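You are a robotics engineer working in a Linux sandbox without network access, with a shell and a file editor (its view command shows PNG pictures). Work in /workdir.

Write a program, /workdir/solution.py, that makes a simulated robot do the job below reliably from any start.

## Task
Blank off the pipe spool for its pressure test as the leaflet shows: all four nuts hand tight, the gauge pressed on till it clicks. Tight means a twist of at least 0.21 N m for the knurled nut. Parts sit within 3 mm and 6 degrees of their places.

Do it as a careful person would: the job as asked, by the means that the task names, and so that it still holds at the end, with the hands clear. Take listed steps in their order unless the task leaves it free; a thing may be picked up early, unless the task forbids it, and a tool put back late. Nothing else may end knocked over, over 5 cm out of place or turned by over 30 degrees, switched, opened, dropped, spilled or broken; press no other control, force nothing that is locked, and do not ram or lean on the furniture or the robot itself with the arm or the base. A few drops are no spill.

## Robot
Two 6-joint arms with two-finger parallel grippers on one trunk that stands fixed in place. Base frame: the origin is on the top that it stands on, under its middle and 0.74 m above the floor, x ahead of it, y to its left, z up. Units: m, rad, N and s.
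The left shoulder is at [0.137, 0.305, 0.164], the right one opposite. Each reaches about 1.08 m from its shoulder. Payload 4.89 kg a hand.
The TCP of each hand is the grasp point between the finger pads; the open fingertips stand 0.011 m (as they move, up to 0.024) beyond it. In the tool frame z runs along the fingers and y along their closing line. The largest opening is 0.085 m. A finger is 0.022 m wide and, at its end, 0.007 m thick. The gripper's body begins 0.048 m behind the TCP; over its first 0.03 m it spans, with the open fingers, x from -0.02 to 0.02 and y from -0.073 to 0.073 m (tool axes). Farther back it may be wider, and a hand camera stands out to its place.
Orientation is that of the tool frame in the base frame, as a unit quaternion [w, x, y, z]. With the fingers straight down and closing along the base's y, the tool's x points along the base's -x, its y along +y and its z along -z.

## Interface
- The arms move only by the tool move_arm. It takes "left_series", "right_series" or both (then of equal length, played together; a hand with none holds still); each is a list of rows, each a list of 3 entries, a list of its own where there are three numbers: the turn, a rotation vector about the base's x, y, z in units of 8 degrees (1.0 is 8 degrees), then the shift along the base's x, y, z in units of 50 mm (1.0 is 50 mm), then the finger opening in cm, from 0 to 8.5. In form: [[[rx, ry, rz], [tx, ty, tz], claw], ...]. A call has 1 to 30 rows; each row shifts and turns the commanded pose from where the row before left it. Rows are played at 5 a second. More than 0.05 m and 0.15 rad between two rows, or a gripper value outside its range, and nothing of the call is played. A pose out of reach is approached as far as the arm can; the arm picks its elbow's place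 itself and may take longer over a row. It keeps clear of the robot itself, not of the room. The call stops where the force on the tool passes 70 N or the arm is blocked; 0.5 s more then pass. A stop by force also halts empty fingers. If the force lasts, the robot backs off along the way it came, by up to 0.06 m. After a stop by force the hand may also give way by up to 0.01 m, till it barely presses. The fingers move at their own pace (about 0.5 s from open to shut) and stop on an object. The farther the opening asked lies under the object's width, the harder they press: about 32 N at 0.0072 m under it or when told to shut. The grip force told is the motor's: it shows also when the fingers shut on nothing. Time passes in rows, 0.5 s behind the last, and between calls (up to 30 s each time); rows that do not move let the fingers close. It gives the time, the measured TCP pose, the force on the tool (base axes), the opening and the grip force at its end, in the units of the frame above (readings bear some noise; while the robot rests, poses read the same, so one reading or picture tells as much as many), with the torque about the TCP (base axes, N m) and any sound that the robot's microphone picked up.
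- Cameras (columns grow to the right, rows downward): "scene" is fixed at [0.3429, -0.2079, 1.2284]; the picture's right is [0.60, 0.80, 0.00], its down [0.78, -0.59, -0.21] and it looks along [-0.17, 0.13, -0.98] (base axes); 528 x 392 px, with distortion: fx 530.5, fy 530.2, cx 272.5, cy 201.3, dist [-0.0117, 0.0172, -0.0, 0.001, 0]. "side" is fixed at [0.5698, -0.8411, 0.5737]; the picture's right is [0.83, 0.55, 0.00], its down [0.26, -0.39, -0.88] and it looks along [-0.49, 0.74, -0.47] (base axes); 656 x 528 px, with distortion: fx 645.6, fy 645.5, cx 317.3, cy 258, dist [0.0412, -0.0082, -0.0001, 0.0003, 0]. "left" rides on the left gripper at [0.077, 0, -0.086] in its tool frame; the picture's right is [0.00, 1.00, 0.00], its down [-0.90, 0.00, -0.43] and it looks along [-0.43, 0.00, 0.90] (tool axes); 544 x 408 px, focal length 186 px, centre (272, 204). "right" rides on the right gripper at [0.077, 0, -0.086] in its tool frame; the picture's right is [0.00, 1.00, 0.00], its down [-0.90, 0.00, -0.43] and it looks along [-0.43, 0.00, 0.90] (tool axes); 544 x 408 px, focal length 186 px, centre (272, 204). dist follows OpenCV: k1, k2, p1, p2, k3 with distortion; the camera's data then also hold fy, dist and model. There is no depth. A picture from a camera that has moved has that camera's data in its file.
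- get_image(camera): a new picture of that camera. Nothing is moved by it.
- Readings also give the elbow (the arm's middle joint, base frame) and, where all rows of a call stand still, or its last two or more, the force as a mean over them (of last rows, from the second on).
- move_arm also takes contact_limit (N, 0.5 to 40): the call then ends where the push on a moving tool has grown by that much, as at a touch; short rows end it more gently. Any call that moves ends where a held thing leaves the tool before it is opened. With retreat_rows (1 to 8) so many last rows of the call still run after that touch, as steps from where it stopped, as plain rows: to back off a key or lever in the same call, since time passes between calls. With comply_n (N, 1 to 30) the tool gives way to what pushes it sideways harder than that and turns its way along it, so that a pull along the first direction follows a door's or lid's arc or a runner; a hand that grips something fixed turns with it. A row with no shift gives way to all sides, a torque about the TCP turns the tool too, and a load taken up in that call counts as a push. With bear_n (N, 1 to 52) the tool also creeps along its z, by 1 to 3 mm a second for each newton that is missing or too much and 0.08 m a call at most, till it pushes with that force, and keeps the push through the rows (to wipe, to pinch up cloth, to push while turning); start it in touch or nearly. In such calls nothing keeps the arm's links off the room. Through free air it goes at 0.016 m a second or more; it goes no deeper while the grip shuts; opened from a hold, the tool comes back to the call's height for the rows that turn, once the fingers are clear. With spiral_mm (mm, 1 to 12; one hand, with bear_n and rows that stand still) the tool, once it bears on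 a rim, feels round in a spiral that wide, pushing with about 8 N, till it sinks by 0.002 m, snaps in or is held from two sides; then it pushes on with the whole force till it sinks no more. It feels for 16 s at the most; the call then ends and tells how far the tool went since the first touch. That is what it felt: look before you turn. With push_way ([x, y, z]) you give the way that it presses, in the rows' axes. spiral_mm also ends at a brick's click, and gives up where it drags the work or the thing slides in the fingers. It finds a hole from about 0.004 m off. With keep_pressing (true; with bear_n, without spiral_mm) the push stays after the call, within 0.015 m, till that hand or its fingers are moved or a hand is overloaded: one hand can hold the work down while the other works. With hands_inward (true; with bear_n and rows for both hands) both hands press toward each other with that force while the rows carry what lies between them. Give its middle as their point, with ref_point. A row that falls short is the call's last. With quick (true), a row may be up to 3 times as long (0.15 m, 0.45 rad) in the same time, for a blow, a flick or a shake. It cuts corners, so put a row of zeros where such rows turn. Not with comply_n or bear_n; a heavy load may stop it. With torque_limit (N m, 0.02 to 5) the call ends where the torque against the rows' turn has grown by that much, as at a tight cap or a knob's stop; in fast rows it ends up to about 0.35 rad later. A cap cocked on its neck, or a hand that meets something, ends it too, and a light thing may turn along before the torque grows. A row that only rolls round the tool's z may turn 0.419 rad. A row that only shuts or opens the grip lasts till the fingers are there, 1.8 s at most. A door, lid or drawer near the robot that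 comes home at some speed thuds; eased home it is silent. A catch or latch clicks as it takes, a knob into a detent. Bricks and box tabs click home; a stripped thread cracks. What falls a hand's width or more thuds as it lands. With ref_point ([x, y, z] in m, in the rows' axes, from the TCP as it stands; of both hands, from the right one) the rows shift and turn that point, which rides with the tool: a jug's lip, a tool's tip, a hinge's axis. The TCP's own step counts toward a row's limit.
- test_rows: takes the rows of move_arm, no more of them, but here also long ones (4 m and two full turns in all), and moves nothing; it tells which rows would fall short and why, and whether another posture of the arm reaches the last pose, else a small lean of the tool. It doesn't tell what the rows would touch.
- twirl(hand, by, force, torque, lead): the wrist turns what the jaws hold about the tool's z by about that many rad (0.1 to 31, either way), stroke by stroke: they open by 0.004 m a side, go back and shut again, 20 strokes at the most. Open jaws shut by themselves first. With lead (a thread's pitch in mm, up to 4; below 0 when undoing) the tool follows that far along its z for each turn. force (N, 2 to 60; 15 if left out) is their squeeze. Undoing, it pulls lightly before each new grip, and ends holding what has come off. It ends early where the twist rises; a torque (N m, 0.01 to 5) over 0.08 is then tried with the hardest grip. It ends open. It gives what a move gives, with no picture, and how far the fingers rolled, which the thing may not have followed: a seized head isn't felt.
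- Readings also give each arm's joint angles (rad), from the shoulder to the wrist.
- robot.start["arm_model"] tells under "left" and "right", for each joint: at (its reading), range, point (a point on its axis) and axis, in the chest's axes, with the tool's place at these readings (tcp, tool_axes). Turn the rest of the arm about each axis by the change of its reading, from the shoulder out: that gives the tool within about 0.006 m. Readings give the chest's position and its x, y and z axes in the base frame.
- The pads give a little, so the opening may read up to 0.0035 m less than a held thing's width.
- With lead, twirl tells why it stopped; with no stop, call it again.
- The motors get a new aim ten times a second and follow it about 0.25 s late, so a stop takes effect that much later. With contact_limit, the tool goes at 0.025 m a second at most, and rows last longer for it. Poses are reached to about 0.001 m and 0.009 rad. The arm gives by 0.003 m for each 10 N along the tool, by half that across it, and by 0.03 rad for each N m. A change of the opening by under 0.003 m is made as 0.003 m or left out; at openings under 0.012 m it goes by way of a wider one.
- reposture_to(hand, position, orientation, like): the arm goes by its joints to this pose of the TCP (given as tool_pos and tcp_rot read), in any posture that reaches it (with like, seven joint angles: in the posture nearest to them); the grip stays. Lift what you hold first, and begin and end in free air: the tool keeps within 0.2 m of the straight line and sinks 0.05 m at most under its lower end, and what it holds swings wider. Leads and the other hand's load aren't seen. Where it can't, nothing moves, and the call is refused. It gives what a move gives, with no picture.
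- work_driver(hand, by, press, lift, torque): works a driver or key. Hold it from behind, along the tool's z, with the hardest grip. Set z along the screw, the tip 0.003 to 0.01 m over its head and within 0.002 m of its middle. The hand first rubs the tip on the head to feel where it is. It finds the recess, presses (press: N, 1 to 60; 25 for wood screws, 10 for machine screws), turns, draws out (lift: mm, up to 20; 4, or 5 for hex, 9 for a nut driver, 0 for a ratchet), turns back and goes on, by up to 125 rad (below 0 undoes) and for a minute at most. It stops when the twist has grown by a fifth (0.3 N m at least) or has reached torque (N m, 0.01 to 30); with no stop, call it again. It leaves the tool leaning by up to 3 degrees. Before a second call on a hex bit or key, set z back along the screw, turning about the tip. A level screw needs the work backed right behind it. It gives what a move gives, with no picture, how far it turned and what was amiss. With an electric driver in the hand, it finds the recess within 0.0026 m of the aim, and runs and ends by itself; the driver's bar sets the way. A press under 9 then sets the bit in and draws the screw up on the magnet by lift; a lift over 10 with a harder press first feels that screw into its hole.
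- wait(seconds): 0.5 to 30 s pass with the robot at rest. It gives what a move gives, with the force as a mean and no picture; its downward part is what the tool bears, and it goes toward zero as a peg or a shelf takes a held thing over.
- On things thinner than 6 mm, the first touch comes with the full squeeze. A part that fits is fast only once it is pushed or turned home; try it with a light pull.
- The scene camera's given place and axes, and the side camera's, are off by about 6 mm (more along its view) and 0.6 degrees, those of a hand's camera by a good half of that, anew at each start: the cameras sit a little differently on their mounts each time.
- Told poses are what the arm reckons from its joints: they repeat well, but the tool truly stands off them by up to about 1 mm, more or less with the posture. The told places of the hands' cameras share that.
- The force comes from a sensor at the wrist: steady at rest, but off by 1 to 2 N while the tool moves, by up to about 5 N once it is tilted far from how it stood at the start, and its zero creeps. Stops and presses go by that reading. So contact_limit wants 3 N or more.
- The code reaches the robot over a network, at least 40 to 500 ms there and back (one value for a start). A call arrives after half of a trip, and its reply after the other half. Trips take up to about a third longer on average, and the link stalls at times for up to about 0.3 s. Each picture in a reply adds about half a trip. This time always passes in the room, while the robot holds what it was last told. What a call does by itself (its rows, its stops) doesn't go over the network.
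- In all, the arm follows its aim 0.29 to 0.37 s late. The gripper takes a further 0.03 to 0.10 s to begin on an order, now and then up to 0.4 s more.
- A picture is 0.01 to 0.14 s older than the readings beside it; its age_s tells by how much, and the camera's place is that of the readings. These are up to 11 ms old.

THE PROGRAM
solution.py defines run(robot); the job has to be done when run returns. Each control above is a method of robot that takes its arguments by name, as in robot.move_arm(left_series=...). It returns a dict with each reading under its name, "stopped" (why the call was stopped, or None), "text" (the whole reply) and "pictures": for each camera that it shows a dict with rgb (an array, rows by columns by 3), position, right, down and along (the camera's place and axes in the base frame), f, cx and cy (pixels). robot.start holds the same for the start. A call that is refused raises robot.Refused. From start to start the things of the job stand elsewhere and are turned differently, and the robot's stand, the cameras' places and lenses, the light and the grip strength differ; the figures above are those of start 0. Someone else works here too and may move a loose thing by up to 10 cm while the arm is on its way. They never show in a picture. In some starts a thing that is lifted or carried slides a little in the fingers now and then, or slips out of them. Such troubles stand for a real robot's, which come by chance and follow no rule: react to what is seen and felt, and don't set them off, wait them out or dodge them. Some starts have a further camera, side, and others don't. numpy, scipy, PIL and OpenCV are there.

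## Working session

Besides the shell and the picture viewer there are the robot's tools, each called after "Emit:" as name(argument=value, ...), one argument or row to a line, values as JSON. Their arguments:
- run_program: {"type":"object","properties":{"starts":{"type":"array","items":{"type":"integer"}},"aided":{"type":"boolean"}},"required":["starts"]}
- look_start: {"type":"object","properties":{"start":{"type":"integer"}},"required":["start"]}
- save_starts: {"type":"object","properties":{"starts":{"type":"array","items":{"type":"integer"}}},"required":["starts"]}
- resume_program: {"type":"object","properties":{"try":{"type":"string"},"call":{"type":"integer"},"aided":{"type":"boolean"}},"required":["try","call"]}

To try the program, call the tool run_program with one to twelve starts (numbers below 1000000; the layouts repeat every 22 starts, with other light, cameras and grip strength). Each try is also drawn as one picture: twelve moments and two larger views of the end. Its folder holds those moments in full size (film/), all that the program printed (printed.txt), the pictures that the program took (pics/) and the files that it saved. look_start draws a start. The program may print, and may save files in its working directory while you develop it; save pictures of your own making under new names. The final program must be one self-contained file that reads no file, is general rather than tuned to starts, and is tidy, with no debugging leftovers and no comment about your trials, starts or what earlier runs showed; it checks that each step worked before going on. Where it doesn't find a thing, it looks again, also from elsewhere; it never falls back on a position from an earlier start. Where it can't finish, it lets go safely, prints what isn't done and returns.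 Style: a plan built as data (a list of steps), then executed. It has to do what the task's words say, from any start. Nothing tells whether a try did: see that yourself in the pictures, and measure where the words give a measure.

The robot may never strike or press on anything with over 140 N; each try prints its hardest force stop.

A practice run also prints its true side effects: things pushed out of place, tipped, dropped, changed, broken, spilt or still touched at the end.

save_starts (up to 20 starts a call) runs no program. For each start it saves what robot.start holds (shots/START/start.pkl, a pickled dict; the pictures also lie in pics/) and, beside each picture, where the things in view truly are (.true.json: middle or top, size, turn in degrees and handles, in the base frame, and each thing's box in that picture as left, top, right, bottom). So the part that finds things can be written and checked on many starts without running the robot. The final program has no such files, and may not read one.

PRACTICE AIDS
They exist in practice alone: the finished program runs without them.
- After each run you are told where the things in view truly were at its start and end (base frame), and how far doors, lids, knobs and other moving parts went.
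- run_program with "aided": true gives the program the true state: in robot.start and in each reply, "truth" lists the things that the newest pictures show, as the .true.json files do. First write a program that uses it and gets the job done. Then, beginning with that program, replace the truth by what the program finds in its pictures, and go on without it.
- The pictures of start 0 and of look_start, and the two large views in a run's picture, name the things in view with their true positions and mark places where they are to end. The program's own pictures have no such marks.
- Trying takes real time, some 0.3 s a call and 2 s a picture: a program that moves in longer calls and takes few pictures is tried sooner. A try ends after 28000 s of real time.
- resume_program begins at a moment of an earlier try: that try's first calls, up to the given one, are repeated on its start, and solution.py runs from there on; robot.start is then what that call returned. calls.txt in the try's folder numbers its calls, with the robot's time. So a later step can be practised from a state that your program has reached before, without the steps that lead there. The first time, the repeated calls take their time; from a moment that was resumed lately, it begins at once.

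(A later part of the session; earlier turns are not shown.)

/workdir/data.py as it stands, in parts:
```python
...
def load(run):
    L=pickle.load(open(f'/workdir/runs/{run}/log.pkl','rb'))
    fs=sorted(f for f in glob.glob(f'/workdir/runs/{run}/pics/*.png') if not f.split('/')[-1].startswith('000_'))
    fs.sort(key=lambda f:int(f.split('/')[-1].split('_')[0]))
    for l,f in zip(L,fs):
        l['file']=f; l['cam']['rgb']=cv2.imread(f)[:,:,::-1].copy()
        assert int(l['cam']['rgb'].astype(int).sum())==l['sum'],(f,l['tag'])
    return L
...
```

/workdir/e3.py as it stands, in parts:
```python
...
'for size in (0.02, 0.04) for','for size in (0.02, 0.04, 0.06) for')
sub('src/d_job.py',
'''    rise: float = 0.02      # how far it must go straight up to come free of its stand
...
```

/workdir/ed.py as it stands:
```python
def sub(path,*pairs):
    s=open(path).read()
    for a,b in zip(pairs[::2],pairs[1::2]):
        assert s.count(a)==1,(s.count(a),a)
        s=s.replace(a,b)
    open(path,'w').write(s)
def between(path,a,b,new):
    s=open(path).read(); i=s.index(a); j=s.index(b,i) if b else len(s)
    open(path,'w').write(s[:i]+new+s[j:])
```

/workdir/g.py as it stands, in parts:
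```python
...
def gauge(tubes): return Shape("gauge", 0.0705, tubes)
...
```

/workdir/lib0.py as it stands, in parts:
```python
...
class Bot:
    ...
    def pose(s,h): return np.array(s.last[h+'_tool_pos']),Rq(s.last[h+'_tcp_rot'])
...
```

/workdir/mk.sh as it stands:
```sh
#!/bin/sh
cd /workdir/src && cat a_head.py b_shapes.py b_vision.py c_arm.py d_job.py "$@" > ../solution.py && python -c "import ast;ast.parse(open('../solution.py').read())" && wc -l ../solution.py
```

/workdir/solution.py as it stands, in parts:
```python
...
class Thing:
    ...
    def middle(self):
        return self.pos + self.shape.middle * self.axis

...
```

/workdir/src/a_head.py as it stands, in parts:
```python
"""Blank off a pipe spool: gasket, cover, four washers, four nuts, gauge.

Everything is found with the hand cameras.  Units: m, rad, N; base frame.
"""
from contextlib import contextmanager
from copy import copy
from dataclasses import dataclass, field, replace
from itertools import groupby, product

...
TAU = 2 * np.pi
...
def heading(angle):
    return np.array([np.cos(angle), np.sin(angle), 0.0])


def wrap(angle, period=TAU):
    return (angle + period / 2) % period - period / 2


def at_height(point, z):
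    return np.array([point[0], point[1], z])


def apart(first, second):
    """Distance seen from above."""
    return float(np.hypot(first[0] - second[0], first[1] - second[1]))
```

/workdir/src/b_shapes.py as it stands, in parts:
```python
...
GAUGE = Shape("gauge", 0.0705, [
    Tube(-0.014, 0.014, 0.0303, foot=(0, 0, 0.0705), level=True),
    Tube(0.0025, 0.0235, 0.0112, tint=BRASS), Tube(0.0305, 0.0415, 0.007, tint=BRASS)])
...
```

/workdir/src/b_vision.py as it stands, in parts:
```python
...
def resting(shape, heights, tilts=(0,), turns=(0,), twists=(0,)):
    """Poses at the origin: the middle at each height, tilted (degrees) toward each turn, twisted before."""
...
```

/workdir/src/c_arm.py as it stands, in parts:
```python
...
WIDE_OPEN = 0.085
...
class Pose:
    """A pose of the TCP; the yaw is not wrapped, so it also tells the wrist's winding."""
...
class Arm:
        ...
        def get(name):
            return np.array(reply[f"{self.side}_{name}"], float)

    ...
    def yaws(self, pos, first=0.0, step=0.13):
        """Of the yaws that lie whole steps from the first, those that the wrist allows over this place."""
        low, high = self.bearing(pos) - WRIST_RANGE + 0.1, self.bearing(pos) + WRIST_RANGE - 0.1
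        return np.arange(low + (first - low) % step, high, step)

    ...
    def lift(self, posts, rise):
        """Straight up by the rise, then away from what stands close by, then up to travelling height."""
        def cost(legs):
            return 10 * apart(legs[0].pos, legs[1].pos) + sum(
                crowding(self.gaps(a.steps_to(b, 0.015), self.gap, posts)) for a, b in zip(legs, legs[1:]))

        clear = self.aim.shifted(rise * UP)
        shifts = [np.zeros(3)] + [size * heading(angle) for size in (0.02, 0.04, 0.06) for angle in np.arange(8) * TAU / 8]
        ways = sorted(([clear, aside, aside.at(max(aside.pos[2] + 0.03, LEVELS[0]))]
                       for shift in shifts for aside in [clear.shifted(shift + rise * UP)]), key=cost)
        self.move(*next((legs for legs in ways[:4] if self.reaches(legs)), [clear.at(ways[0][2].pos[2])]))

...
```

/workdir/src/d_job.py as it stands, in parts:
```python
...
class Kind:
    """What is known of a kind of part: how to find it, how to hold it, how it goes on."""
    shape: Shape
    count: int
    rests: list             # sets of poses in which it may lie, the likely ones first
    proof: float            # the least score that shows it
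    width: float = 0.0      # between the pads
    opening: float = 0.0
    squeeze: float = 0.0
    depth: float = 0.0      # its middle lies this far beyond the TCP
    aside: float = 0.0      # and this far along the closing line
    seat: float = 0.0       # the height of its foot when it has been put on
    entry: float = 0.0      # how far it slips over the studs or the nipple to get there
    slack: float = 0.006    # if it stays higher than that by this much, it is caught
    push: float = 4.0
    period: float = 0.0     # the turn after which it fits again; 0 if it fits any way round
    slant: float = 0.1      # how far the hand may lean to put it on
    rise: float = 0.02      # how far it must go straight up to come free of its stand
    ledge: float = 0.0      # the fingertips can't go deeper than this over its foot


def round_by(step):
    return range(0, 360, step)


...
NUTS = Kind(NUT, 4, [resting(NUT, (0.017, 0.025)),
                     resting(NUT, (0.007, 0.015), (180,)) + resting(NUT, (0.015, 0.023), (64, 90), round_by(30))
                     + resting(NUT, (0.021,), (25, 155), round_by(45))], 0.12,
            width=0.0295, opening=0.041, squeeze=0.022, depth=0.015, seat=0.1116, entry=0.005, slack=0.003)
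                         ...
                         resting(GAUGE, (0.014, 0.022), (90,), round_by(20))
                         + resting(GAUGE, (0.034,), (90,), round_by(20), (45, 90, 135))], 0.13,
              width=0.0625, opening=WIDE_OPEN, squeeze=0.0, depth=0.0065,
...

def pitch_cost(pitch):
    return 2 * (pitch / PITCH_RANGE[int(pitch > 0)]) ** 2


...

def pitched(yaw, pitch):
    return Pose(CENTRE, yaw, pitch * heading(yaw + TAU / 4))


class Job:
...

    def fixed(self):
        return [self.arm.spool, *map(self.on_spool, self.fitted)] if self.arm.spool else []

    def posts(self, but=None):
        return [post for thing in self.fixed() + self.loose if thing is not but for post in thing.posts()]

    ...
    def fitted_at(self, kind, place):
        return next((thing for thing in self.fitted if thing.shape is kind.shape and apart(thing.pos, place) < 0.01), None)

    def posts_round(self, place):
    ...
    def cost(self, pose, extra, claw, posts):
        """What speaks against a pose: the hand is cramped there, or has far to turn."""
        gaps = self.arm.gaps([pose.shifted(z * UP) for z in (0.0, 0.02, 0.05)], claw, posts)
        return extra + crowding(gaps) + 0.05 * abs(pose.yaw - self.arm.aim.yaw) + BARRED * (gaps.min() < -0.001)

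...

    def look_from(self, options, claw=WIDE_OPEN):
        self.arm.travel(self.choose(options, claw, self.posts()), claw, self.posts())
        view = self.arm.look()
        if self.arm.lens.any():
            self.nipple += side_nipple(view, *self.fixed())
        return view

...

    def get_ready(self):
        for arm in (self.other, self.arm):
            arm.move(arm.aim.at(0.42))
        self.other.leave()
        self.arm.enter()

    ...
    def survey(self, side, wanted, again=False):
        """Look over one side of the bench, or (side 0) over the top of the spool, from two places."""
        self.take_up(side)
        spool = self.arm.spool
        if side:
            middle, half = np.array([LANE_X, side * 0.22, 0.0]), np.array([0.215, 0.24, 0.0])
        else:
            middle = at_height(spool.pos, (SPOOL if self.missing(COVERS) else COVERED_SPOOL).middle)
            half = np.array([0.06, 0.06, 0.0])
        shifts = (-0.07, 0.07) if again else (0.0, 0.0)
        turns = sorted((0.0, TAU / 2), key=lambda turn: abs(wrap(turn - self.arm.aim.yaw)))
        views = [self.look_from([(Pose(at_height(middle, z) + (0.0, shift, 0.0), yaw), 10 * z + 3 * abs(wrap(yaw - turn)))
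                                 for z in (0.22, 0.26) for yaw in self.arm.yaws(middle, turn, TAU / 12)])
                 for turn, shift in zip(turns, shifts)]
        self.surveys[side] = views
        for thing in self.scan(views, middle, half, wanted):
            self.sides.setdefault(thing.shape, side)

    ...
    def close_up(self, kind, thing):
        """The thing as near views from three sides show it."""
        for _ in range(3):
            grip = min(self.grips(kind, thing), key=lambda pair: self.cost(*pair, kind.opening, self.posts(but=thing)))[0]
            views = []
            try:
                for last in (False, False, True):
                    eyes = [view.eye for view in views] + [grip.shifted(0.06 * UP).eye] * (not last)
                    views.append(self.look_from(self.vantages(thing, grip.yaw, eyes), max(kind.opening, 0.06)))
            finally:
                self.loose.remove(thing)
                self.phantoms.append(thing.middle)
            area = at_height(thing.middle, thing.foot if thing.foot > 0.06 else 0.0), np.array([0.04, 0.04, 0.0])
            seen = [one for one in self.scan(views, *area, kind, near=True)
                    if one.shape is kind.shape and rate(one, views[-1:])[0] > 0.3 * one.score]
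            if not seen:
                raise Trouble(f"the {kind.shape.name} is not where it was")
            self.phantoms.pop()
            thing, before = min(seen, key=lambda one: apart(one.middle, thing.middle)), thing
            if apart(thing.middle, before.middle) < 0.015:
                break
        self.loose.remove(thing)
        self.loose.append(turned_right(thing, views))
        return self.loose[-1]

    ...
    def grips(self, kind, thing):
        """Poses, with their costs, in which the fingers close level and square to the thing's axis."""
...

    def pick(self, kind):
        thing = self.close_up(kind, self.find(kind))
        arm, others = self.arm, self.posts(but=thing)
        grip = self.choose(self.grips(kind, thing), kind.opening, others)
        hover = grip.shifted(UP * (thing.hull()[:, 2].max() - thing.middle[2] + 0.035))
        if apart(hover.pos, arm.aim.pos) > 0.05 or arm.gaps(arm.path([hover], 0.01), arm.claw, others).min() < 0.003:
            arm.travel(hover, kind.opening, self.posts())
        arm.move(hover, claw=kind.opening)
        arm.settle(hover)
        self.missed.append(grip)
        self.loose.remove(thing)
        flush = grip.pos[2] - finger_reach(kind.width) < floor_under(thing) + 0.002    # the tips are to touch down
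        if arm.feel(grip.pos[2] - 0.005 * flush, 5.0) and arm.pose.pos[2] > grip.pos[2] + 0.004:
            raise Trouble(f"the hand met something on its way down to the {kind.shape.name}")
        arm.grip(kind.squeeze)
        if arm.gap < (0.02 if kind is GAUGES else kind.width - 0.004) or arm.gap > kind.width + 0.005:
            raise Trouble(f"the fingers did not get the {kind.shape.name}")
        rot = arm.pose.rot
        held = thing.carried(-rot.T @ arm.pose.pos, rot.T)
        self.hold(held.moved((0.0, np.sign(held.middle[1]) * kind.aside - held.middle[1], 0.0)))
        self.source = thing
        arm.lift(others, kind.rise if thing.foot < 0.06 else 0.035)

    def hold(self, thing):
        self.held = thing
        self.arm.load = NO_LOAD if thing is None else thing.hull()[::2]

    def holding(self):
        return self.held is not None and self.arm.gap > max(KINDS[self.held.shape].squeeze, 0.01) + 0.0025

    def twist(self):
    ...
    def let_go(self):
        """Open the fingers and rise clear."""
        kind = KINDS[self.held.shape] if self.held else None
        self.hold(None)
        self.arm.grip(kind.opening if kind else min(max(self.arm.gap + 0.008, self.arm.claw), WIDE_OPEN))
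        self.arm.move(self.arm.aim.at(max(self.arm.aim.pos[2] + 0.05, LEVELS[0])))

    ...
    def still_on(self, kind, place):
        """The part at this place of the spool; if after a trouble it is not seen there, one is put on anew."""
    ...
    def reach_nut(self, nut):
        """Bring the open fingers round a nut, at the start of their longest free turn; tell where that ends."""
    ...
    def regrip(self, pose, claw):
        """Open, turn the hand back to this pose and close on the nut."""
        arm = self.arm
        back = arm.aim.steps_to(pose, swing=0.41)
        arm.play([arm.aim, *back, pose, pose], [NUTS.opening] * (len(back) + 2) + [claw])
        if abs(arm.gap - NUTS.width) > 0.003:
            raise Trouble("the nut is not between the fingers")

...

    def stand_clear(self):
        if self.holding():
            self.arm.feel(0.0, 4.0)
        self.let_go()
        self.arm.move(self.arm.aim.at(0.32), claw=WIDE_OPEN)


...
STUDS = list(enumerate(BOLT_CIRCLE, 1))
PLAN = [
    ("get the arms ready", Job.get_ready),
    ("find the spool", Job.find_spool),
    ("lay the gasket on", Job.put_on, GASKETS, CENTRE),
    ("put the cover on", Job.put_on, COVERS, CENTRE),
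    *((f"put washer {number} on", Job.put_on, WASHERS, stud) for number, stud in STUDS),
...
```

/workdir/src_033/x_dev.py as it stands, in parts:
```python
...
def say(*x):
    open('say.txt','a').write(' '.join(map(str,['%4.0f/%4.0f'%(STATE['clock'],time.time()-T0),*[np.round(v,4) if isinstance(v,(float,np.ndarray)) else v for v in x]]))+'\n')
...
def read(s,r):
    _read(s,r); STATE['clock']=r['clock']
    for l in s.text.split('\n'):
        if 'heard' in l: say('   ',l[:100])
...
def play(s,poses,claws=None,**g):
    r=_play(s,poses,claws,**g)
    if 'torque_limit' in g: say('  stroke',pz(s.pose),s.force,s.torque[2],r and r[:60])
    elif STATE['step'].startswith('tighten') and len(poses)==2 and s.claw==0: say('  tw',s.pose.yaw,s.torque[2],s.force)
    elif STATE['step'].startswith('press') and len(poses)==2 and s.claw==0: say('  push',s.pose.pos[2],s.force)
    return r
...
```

View /workdir/v/a.png

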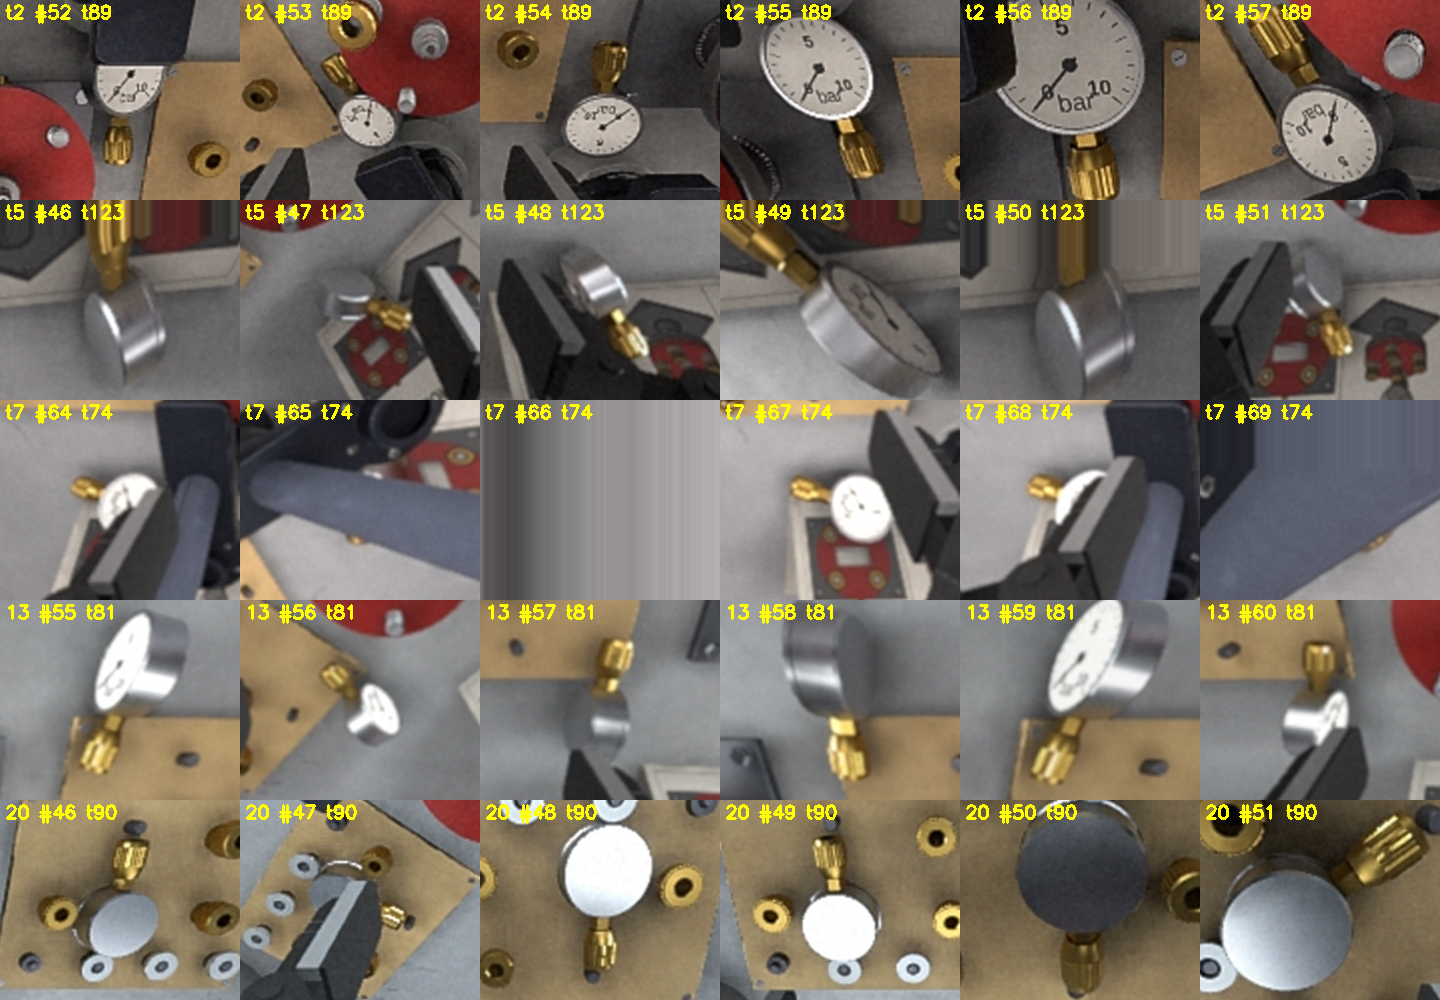

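```bash
cd /workdir; cat > e1.py <<'E'
from ed import *
sub('src/d_job.py','resting(GAUGE, (0.034,), (90,), round_by(20), (45, 90, 135))','resting(GAUGE, (0.031, 0.038), (77,), round_by(20), (90,))')
E
python e1.py; ls runs/033_start44 | head -20; cat > e.py <<'E'
import pickle,glob,numpy as np
for f in sorted(glob.glob('runs/02[27]_*/log.pkl')+glob.glob('runs/03[234]_*/log.pkl')):
    L=pickle.load(open(f,'rb')); s=int(f.split('start')[1].split('/')[0])%22
    sp=np.array((.1,-.08) if s in (0,7,16,19) else (.15,-.08) if s in (2,3,4,6,14) else (.15,.08))
    a=b=None
    for l in L:
        g=[t for t in l['truth'] or [] if 'gasket' in t['name'] and 0.07<t['centre'][2]<0.09]
        if g:
            d=np.round(1000*(np.array(g[0]['centre'][:2])-sp)).astype(int)
            if a is None: a=d
            b=d
    if a is not None: print(f.split('/')[1][:3]+'_%d'%s,a,b if (a!=b).any() else '',end='; ')
E
python e.py
```

```text
calls.txt
film
film.png
log.pkl
pics
printed.txt
say.txt
solution.py
022_0 [1 0] ; 022_13 [ 0 -2] ; 022_14 [1 0] ; 022_15 [0 0] ; 022_16 [1 1] ; 022_17 [-1 -1] ; 022_18 [-1 -1] ; 022_19 [1 1] ; 022_3 [0 1] ; 022_5 [-1 -1] ; 022_7 [-1 -1] ; 022_9 [-1 -1] ; 027_1 [-1  1] ; 027_10 [-1  1] ; 027_11 [0 1] ; 027_2 [0 0] ; 027_20 [-1  0] ; 027_21 [0 1] ; 027_3 [ 1 -1] [1 0]; 027_4 [0 1] ; 027_6 [0 0] ; 027_8 [-1 -1] ; 032_1 [-1  0] [0 0]; 032_11 [ 0 -1] ; 032_16 [0 2] ; 032_2 [0 0] ; 032_20 [ 0 -1] ; 032_7 [ 0 -1] ; 033_0 [0 2] ; 033_1 [ 1 -2] ; 033_2 [0 0] ; 033_3 [0 0] ; 033_4 [0 1] ; 033_5 [ 0 -1] ; 033_6 [0 0] ; 033_7 [-1  0] ; 033_8 [ 0 -1] ; 033_9 [0 0] ; 033_10 [1 0] ; 033_11 [0 0] ; 034_1 [1 1] ; 034_11 [ 0 -1] ; 034_13 [ 1 -1] ; 034_2 [1 0] ; 034_20 [ 0 -1] ; 034_3 [0 1] ; 034_5 [-1 -2] ; 034_7 [0 1] ; 
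```

```bash
cd /workdir; for s in 44 45 48; do sed -n '/tighten nut 1/,/see which/p' runs/033_start$s/say.txt | awk '/tighten/{printf "\n%s%s: ",$(NF-1),$NF} / tw /{for(i=1;i<=NF;i++) if($i=="tw") printf "%.2f/%.2f ",$(i+1),$(i+2)}'; done; echo; sed -n '/run nut 1/,/put nut 2/p' runs/033_start44/say.txt | cut -c1-150 | tail -8
```

```text
nut1: 3.66/0.20 3.59/0.16 3.53/0.13 3.47/-0.05 3.41/0.33 3.36/0.40 3.30/0.45 
nut2: 3.75/0.13 3.69/0.20 3.63/0.20 3.57/0.31 3.52/0.31 3.45/0.48 3.40/0.46 
nut3: 3.85/0.01 3.78/0.09 3.73/0.11 3.67/0.15 3.61/0.17 3.55/0.14 3.48/0.01 3.43/0.20 3.37/0.28 3.31/0.37 3.26/0.45 
nut4: 3.54/0.02 3.49/0.15 3.43/0.17 3.37/0.28 3.31/0.30 3.26/0.54 3.19/0.36 
nut1: 1.84/0.04 1.79/0.18 1.72/0.22 1.67/0.24 1.61/0.35 1.56/0.41 
nut2: 1.54/0.11 1.49/0.40 1.43/0.36 
nut3: 1.75/0.26 1.70/0.38 1.63/0.35 
nut4: 1.74/0.11 1.68/0.18 1.63/0.29 1.57/0.34 1.51/0.47 
nut1: 3.56/0.39 3.50/0.56 
nut2: 3.55/0.13 3.49/0.14 3.43/0.16 3.37/0.40 3.32/0.43 
nut3: 3.74/0.04 3.68/0.11 3.62/0.14 3.57/0.13 3.51/0.14 3.45/0.34 3.39/0.31 3.32/0.21 3.27/0.21 3.20/0.18 3.15/0.42 3.09/0.41 
nut4: 3.45/0.29 3.39/0.33 3.33/0.46 3.28/0.62 
 489/ 840   stroke [ 0.1357 -0.0444  0.1393] y-1.71 l-0 [4.1 1.3 0.4] 0.06 None
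 498/ 854   stroke [ 0.1355 -0.0442  0.1377] y-1.71 l0 [3.4 3.4 0.2] 0.04 None
 507/ 872   stroke [ 0.1356 -0.0441  0.1361] y-1.71 l0 [3.1 4.3 0. ] 0.05 None
 516/ 888   stroke [ 0.1354 -0.044   0.135 ] y-1.70 l0 [ 3.1  4.1 -0.2] 0.07 None
 527/ 910   stroke [ 0.1355 -0.0441  0.1334] y-1.71 l0 [2.4 5.8 0.2] 0.05 None
 534/ 927   stroke [ 0.1351 -0.0456  0.133 ] y1.31 l-0 [-0.2  0.4  1. ] -0.13 stopped in row 8 (right hand): the torque grew by the amount
 535/ 931   grip 0.0368 0.0367
 536/ 932 put nut 2 on
```

```bash
cd /workdir; awk 'length>120{print FILENAME":"FNR": "length}' src/[a-d]_*.py; python -m pyflakes --version 2>/dev/null; cat > src/x_twice.py <<'E'

def probe(self, place):
    arm, nut = self.arm, self.still_on(NUTS, place)
    self.reach_nut(nut); top=arm.aim
    T=[]
    for _ in range(3): arm.read(arm.robot.wait(seconds=0.5)); T.append(arm.torque[2])
    say('  tare',np.array(T))
    self.regrip(top,0.0); say('  gripped',arm.torque[2])
    for k in range(8):
        arm.play([replace(arm.aim, yaw=arm.aim.yaw - 0.03)] * 2)
        a=arm.torque[2]; arm.read(arm.robot.wait(seconds=0.5))
        g=[t for t in arm.robot.get_image(camera=arm.side).get('truth') or [] if 'nut' in t['name']] if k in(0,7) else []
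        g=min(g,key=lambda t:apart(t['centre'],arm.pose.pos))['yaw'] if g else ''
        say('  probe',arm.pose.yaw,a,arm.torque[2],g)
    self.let_go()
PLAN[-3:-3]=[(f"probe nut {n}",probe,stud) for n,stud in STUDS]
E
./mk.sh x_dev.py x_twice.py
```

```text
src/c_arm.py:283: 123
src/d_job.py:134: 123
src/d_job.py:243: 122
src/d_job.py:284: 122
1604 ../solution.py
```

Emit:
run_program(
  starts=[3,13,51],
  aided=true,
)

```text
start 3: the program ran to its end; ended at 1196 s after 769 calls; force stops 0; side effects: none; picture: runs/035_start3/film.png
truly, at the start (base frame, m): fibre gasket middle [0.085, -0.29, 0.018], turned 90.0 degrees; test cover middle [0.281, -0.211, 0.023], turned 83.0 degrees; thick washer middle [0.227, 0.087, 0.021], turned 90.0 degrees; thick washer middle [0.205, 0.152, 0.016], turned 90.0 degrees; thick washer middle [0.227, 0.211, 0.021], turned 90.0 degrees; thick washer middle [0.2, 0.27, 0.011], turned 97.0 degrees; knurled nut middle [0.154, 0.095, 0.02], turned 101.0 degrees; knurled nut middle [0.151, 0.163, 0.02], turned 95.0 degrees; knurled nut middle [0.113, 0.255, 0.02], turned 72.0 degrees; knurled nut middle [0.164, 0.221, 0.02], turned 95.0 degrees; pressure gauge middle [0.101, 0.15, 0.059], turned 90.0 degrees
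truly, at the end (base frame, m): fibre gasket middle [0.149, -0.079, 0.082], turned 90.0 degrees; test cover middle [0.151, -0.081, 0.107], turned 90.0 degrees; thick washer middle [0.186, -0.045, 0.098], turned -63.0 degrees; thick washer middle [0.114, -0.115, 0.098], turned -33.0 degrees; thick washer middle [0.115, -0.044, 0.098], turned 7.0 degrees; thick washer middle [0.186, -0.116, 0.098], turned -138.0 degrees; knurled nut middle [0.185, -0.045, 0.113], turned 155.0 degrees; knurled nut middle [0.115, -0.115, 0.113], turned -65.0 degrees; knurled nut middle [0.185, -0.115, 0.113], turned 51.0 degrees; knurled nut middle [0.115, -0.045, 0.113], turned -168.0 degrees; pressure gauge middle [0.151, -0.081, 0.165], turned 89.0 degrees; leaflet middle [-0.194, -0.141, 0.133], turned 79.0 degrees
Done.

start 13: the program ran to its end; ended at 1500 s after 786 calls; force stops 0; side effects: none; picture: runs/035_start13/film.png
truly, at the start (base frame, m): fibre gasket middle [0.22, 0.293, 0.018], turned -92.0 degrees; test cover middle [0.001, 0.221, 0.023], turned -108.0 degrees; thick washer middle [0.073, -0.087, 0.021], turned -90.0 degrees; thick washer middle [0.073, -0.149, 0.021], turned -90.0 degrees; thick washer middle [0.074, -0.212, 0.021], turned -87.0 degrees; thick washer middle [0.073, -0.273, 0.021], turned -90.0 degrees; knurled nut middle [0.13, -0.089, 0.02], turned -95.0 degrees; knurled nut middle [0.141, -0.164, 0.02], turned -95.0 degrees; knurled nut middle [0.186, -0.242, 0.02], turned -73.0 degrees; knurled nut middle [0.133, -0.24, 0.02], turned -88.0 degrees; pressure gauge middle [0.199, -0.15, 0.059], turned -90.0 degrees; leaflet middle [0.432, 0.193, 0.133], turned -93.0 degrees
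truly, at the end (base frame, m): fibre gasket middle [0.15, 0.079, 0.082], turned -92.0 degrees; test cover middle [0.15, 0.08, 0.107], turned -90.0 degrees; thick washer middle [0.186, 0.115, 0.098], turned -16.0 degrees; thick washer middle [0.114, 0.045, 0.098], turned 87.0 degrees; thick washer middle [0.115, 0.115, 0.098], turned -171.0 degrees; thick washer middle [0.185, 0.044, 0.098], turned 165.0 degrees; knurled nut middle [0.185, 0.115, 0.113], turned -80.0 degrees; knurled nut middle [0.115, 0.045, 0.113], turned -63.0 degrees; knurled nut middle [0.185, 0.045, 0.113], turned -166.0 degrees; knurled nut middle [0.115, 0.115, 0.113], turned 6.0 degrees; pressure gauge middle [0.15, 0.08, 0.165], turned -89.0 degrees; leaflet middle [0.432, 0.193, 0.133], turned -93.0 degrees
put nut 2 on: the fingers did not get the nut
Done.

start 51: the program ran to its end; ended at 1237 s after 835 calls; force stops 0; side effects: none; picture: runs/035_start51/film.png
truly, at the start (base frame, m): fibre gasket middle [0.035, -0.297, 0.018], turned 93.0 degrees; test cover middle [0.205, -0.217, 0.023], turned 104.0 degrees; thick washer middle [0.177, 0.087, 0.021], turned 90.0 degrees; thick washer middle [0.177, 0.149, 0.021], turned 90.0 degrees; thick washer middle [0.152, 0.211, 0.011], turned 88.0 degrees; thick washer middle [0.177, 0.273, 0.021], turned 90.0 degrees; knurled nut middle [0.106, 0.103, 0.02], turned 91.0 degrees; knurled nut middle [0.127, 0.162, 0.02], turned 79.0 degrees; knurled nut middle [0.057, 0.228, 0.02], turned 90.0 degrees; knurled nut middle [0.129, 0.259, 0.02], turned 88.0 degrees; pressure gauge middle [0.051, 0.15, 0.059], turned 90.0 degrees
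truly, at the end (base frame, m): fibre gasket middle [0.101, -0.081, 0.082], turned -44.0 degrees; test cover middle [0.099, -0.08, 0.107], turned 90.0 degrees; thick washer middle [0.136, -0.045, 0.098], turned -12.0 degrees; thick washer middle [0.064, -0.115, 0.098], turned -38.0 degrees; thick washer middle [0.064, -0.045, 0.098], turned 13.0 degrees; thick washer middle [0.135, -0.116, 0.098], turned -146.0 degrees; knurled nut middle [0.135, -0.045, 0.113], turned 133.0 degrees; knurled nut middle [0.065, -0.115, 0.113], turned -42.0 degrees; knurled nut middle [0.065, -0.045, 0.113], turned 137.0 degrees; knurled nut middle [0.135, -0.115, 0.113], turned -170.0 degrees; pressure gauge middle [0.099, -0.08, 0.165], turned 91.0 degrees; leaflet middle [-0.18, -0.051, 0.133], turned 92.0 degrees
lay the gasket on: the left arm was held up: stopped in row 7 (left hand): the held thing left the tool; the commanded pose is now the measured one
Done.
```

```bash
cd /workdir; for s in 3 13 51; do sed -n '/tighten nut 1/,/see which/p' runs/035_start$s/say.txt | awk '/tighten|probe nut/{printf "\n%s%s: ",$(NF-2),$NF; next} /  tare/{$1="";$2="";printf "%s ",$0} /gripped/{printf "g%.2f ",$NF} / tw /{for(i=1;i<=NF;i++) if($i=="tw") printf "%.2f ",$(i+2)} /  probe /{for(i=1;i<=NF;i++) if($i=="probe") printf "%.2f/%.2f%s ",$(i+2),$(i+3),($(i+4)==""?"":"(" $(i+4) ")")}'; done
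```

```text
tighten1: 0.31 0.47 
tighten2: 0.01 0.01 0.05 0.07 0.09 0.10 0.08 0.06 0.06 0.18 0.24 0.26 0.36 0.37 
tighten3: 0.10 0.30 0.34 0.44 
tighten4: 0.02 -0.05 0.07 0.09 0.06 0.12 0.24 0.19 0.13 -0.01 0.20 0.31 0.36 0.48 
probe1:   [-0.01 -0.01 -0.01] g-0.16 0.06/-0.06(158.0) 0.16/0.18 0.29/0.18 0.39/0.36 0.50/0.39 0.50/0.40 0.44/0.21 0.40/0.32(155.0) 
probe2:   [-0.02 -0.01 0. ] g-0.14 0.16/0.17(-65.0) 0.19/0.09 0.15/0.04 0.14/0.05 0.12/0.03 0.02/-0.21 -0.03/-0.10 0.00/-0.01(-65.0) 
probe3:   [-0.01 -0.02 -0.02] g-0.12 0.08/-0.11(-168.0) 0.10/0.06 0.02/-0.03 -0.04/-0.08 0.05/-0.03 0.24/0.07 0.33/0.18 0.48/0.18(-168.0) 
probe4:   [0. 0.01 0.01] g-0.15 0.22/0.16(51.0) 0.21/-0.08 0.18/-0.06 0.12/-0.18 0.02/-0.19 -0.04/-0.11 -0.06/0.03 0.10/-0.02(51.0) 
tighten1: 0.46 0.39 
tighten2: -0.02 0.10 0.10 0.18 0.11 0.15 0.34 0.38 
tighten3: 0.12 0.15 0.10 0.22 0.33 0.42 
tighten4: 0.15 0.22 0.27 0.51 0.61 
probe1:   [0.03 0.03 0.03] g-0.11 0.50/0.03(-79.0) 0.55/0.17 0.44/0.07 0.47/0.35 0.30/-0.07 0.24/-0.11 0.35/-0.06 0.29/-0.02(-80.0) 
probe2:   [0.03 0.03 0.03] g0.16 0.35/0.08(-61.0) 0.41/0.28 0.35/0.15 0.35/0.14 0.33/-0.03 0.28/0.06 0.23/0.07 0.21/-0.11(-63.0) 
probe3:   [0.02 0.02 0.02] g0.05 0.36/0.24(7.0) 0.37/0.34 0.43/0.09 0.41/0.22 -0.06/-0.07 0.27/0.28 0.29/-0.09 0.27/0.18(6.0) 
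probe4:   [0.03 0.02 0.03] g0.04 0.32/0.12(-166.0) 0.25/0.02 0.22/0.12 0.27/-0.10 0.19/-0.20 0.03/-0.30 0.19/0.08 0.27/-0.02(-166.0) 
tighten1: 0.25 0.34 0.28 0.20 0.20 0.16 0.11 0.15 0.36 
tighten2: 0.36 0.46 
tighten3: 0.20 0.14 0.38 0.38 
tighten4: 0.28 0.33 0.25 0.21 0.15 0.07 -0.02 0.29 0.41 0.43 
probe1:   [0.02 0.02 0.02] g0.13 0.33/0.09(137.0) 0.38/0.12 0.48/0.21 0.43/0.21 0.36/0.31 0.41/0.21 0.34/0.17 0.35/0.28(133.0) 
probe2:   [0.02 0.03 0.02] g-0.17 0.27/0.23(-39.0) 0.40/0.19 0.39/0.18 0.40/0.15 0.44/0.21 0.44/0.19 0.35/0.15 0.30/0.31(-42.0) 
probe3:   [0.02 0.01 0.02] g-0.01 0.12/-0.05(137.0) 0.10/0.09 0.09/0.04 -0.02/-0.11 0.07/-0.16 0.18/-0.04 0.25/0.15 0.37/0.37(137.0) 
probe4:   [0.01 0.02 0.01] g-0.05 0.30/0.20(-168.0) 0.51/0.27 0.45/0.33 0.36/0.31 0.36/0.29 0.31/0.12 0.33/0.29 0.30/0.20(-170.0) 
```

```bash
cd /workdir; cat > e.py <<'E'
import pickle,glob,numpy as np
for run in ['035_start3','035_start13','035_start51','033_start44','033_start45','033_start47','033_start48','033_start50']:
    L=pickle.load(open(f'runs/{run}/log.pkl','rb')); D={}
    for l in L:
        for t in l['truth'] or []:
            if 'nut' in t['name'] and 0.11<t['centre'][2]<0.116:
                k=tuple(np.round(np.array(t['centre'][:2])/0.035+0.01).astype(int)); v=(t['yaw'])
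                D.setdefault(k,[])
                if not D[k] or D[k][-1][1]!=v: D[k].append((l['tag'][4:9],v))
    print(run,*['%s'%' '.join('%s:%d'%x for x in v)+' |' for v in D.values()])
E
python e.py
```

```text
035_start3 nut 2:159 the g:155 | nut 3:-29 the g:-65 | nut 4:-163 the g:-168 | the g:51 |
035_start13 nut 2:-79 nut 3:-78 the g:-80 | nut 3:-33 the g:-63 | nut 4:23 the g:6 | the g:-166 |
035_start51 nut 2:144 the g:133 | nut 3:-34 the g:-42 | nut 4:149 the g:137 | the g:-170 |
033_start44 nut 2:91 which:88 | nut 3:-41 which:-57 | nut 4:-164 which:173 | which:84 |
033_start45 nut 2:-154 the g:-165 | nut 3:-63 the g:-71 | nut 4:175 the g:170 | the g:-17 |
033_start47 nut 2:159 the g:156 | nut 3:-55 the g:-66 | nut 4:-129 the g:-135 | the g:56 |
033_start48 nut 2:164 the g:158 | nut 3:-99 the g:-115 | nut 4:127 the g:103 | the g:55 |
033_start50 nut 2:178 the g:175 | nut 3:-28 the g:-54 | nut 4:84 the g:72 | the g:-61 |
```

```bash
cd /workdir; cat > e1.py <<'E'
from ed import *
sub('src/a_head.py','''"""Blank off a pipe spool: gasket, cover, four washers, four nuts, gauge.

Everything is found with the hand cameras.  Units: m, rad, N; base frame.
"""''','''"""Blank off a pipe spool: gasket, cover, four washers, four nuts, gauge.

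PLAN, at the end, lists the steps.  Each one checks its result and is tried again if that is not right.
The parts are found by laying their outlines on the edges in the hand cameras' pictures, and put on by touch.
Each side of the bench is served by the arm from the other side, which has the room to turn its hand there.

Units: m, rad, N.  Places are in the base frame unless a comment says otherwise.
"""''','''    return float(np.hypot(first[0] - second[0], first[1] - second[1]))

''','''    return float(np.hypot(first[0] - second[0], first[1] - second[1]))
''')
sub('src/c_arm.py','''        shifts = [np.zeros(3)] + [size * heading(angle) for size in (0.02, 0.04, 0.06) for angle in np.arange(8) * TAU / 8]
''','''        shifts = [np.zeros(3)] + [size * heading(step * TAU / 8) for size in (0.02, 0.04, 0.06) for step in range(8)]
''')
sub('src/d_job.py','''        return next((thing for thing in self.fitted if thing.shape is kind.shape and apart(thing.pos, place) < 0.01), None)
''','''        there = (thing for thing in self.fitted if thing.shape is kind.shape and apart(thing.pos, place) < 0.01)
        return next(there, None)
''','''        views = [self.look_from([(Pose(at_height(middle, z) + (0.0, shift, 0.0), yaw), 10 * z + 3 * abs(wrap(yaw - turn)))
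                                 for z in (0.22, 0.26) for yaw in self.arm.yaws(middle, turn, TAU / 12)])
''','''        views = [self.look_from([(Pose(np.array([middle[0], middle[1] + shift, z]), yaw),
                                  10 * z + 3 * abs(wrap(yaw - turn)))
                                 for z in (0.22, 0.26) for yaw in self.arm.yaws(middle, turn, TAU / 12)])
''','''            grip = min(self.grips(kind, thing), key=lambda pair: self.cost(*pair, kind.opening, self.posts(but=thing)))[0]
''','''            others = self.posts(but=thing)
            grip, _ = min(self.grips(kind, thing), key=lambda pair: self.cost(*pair, kind.opening, others))
''','''    def pick(self, kind):
''','''    def pick(self, kind):
        """Find a loose part of this kind, grip it and lift it."""
''','''    def look_from(self, options, claw=WIDE_OPEN):
''','''    def look_from(self, options, claw=WIDE_OPEN):
        """Take a picture from the best of these poses; each picture also tells something of the side nipple."""
''','''    def get_ready(self):
''','''    def get_ready(self):
        """Park one arm and bring the other over the bench."""
''','''    def fixed(self):
''','''    def fixed(self):
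        """The spool and what is on it."""
''','''def pitched(yaw, pitch):
''','''def pitched(yaw, pitch):
    """The hand at the origin, leaning about its closing line."""
''','''def pitch_cost(pitch):
''','''def pitch_cost(pitch):
    """What speaks against leaning the hand so far."""
''','''    def stand_clear(self):
''','''    def stand_clear(self):
        """End with an empty hand, high above the work."""
''','''    def hold(self, thing):
''','''    def hold(self, thing):
        """Note what is in the fingers, in the tool frame."""
''','''    def holding(self):
''','''    def holding(self):
        """Whether the part still keeps the fingers apart."""
''','''    squeeze: float = 0.0
''','''    squeeze: float = 0.0    # the opening asked for to hold it
''','''    opening: float = 0.0
''','''    opening: float = 0.0    # of the fingers on their way to it
''','''    push: float = 4.0
''','''    push: float = 4.0       # the force at which it counts as touching down
''')
E
python e1.py; ./mk.sh; awk 'length>120{print FILENAME":"FNR": "length}' solution.py; cat > e.py <<'E'
import ast,re
src=open('solution.py').read(); tree=ast.parse(src)
names=[n.name for n in ast.walk(tree) if isinstance(n,(ast.FunctionDef,ast.ClassDef))]
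names+=[t.id for n in tree.body if isinstance(n,ast.Assign) for x in n.targets for t in ast.walk(x) if isinstance(t,ast.Name)]
names+=[a.asname or a.name for n in tree.body if isinstance(n,(ast.Import,ast.ImportFrom)) for a in n.names]
names+=[n.attr for n in ast.walk(tree) if isinstance(n,ast.Attribute) and isinstance(n.ctx,ast.Store)]
print([n for n in set(names) if len(re.findall(r'\b'+n+r'\b',src))<2])
E
python e.py; grep -n "^$" -c solution.py; grep -nE "open\(|truth|pickle" solution.py; ./mk.sh x_dev.py; rm -rf src_036; cp -r src src_036
```

```text
1538 ../solution.py
[]
244
1603 ../solution.py
```

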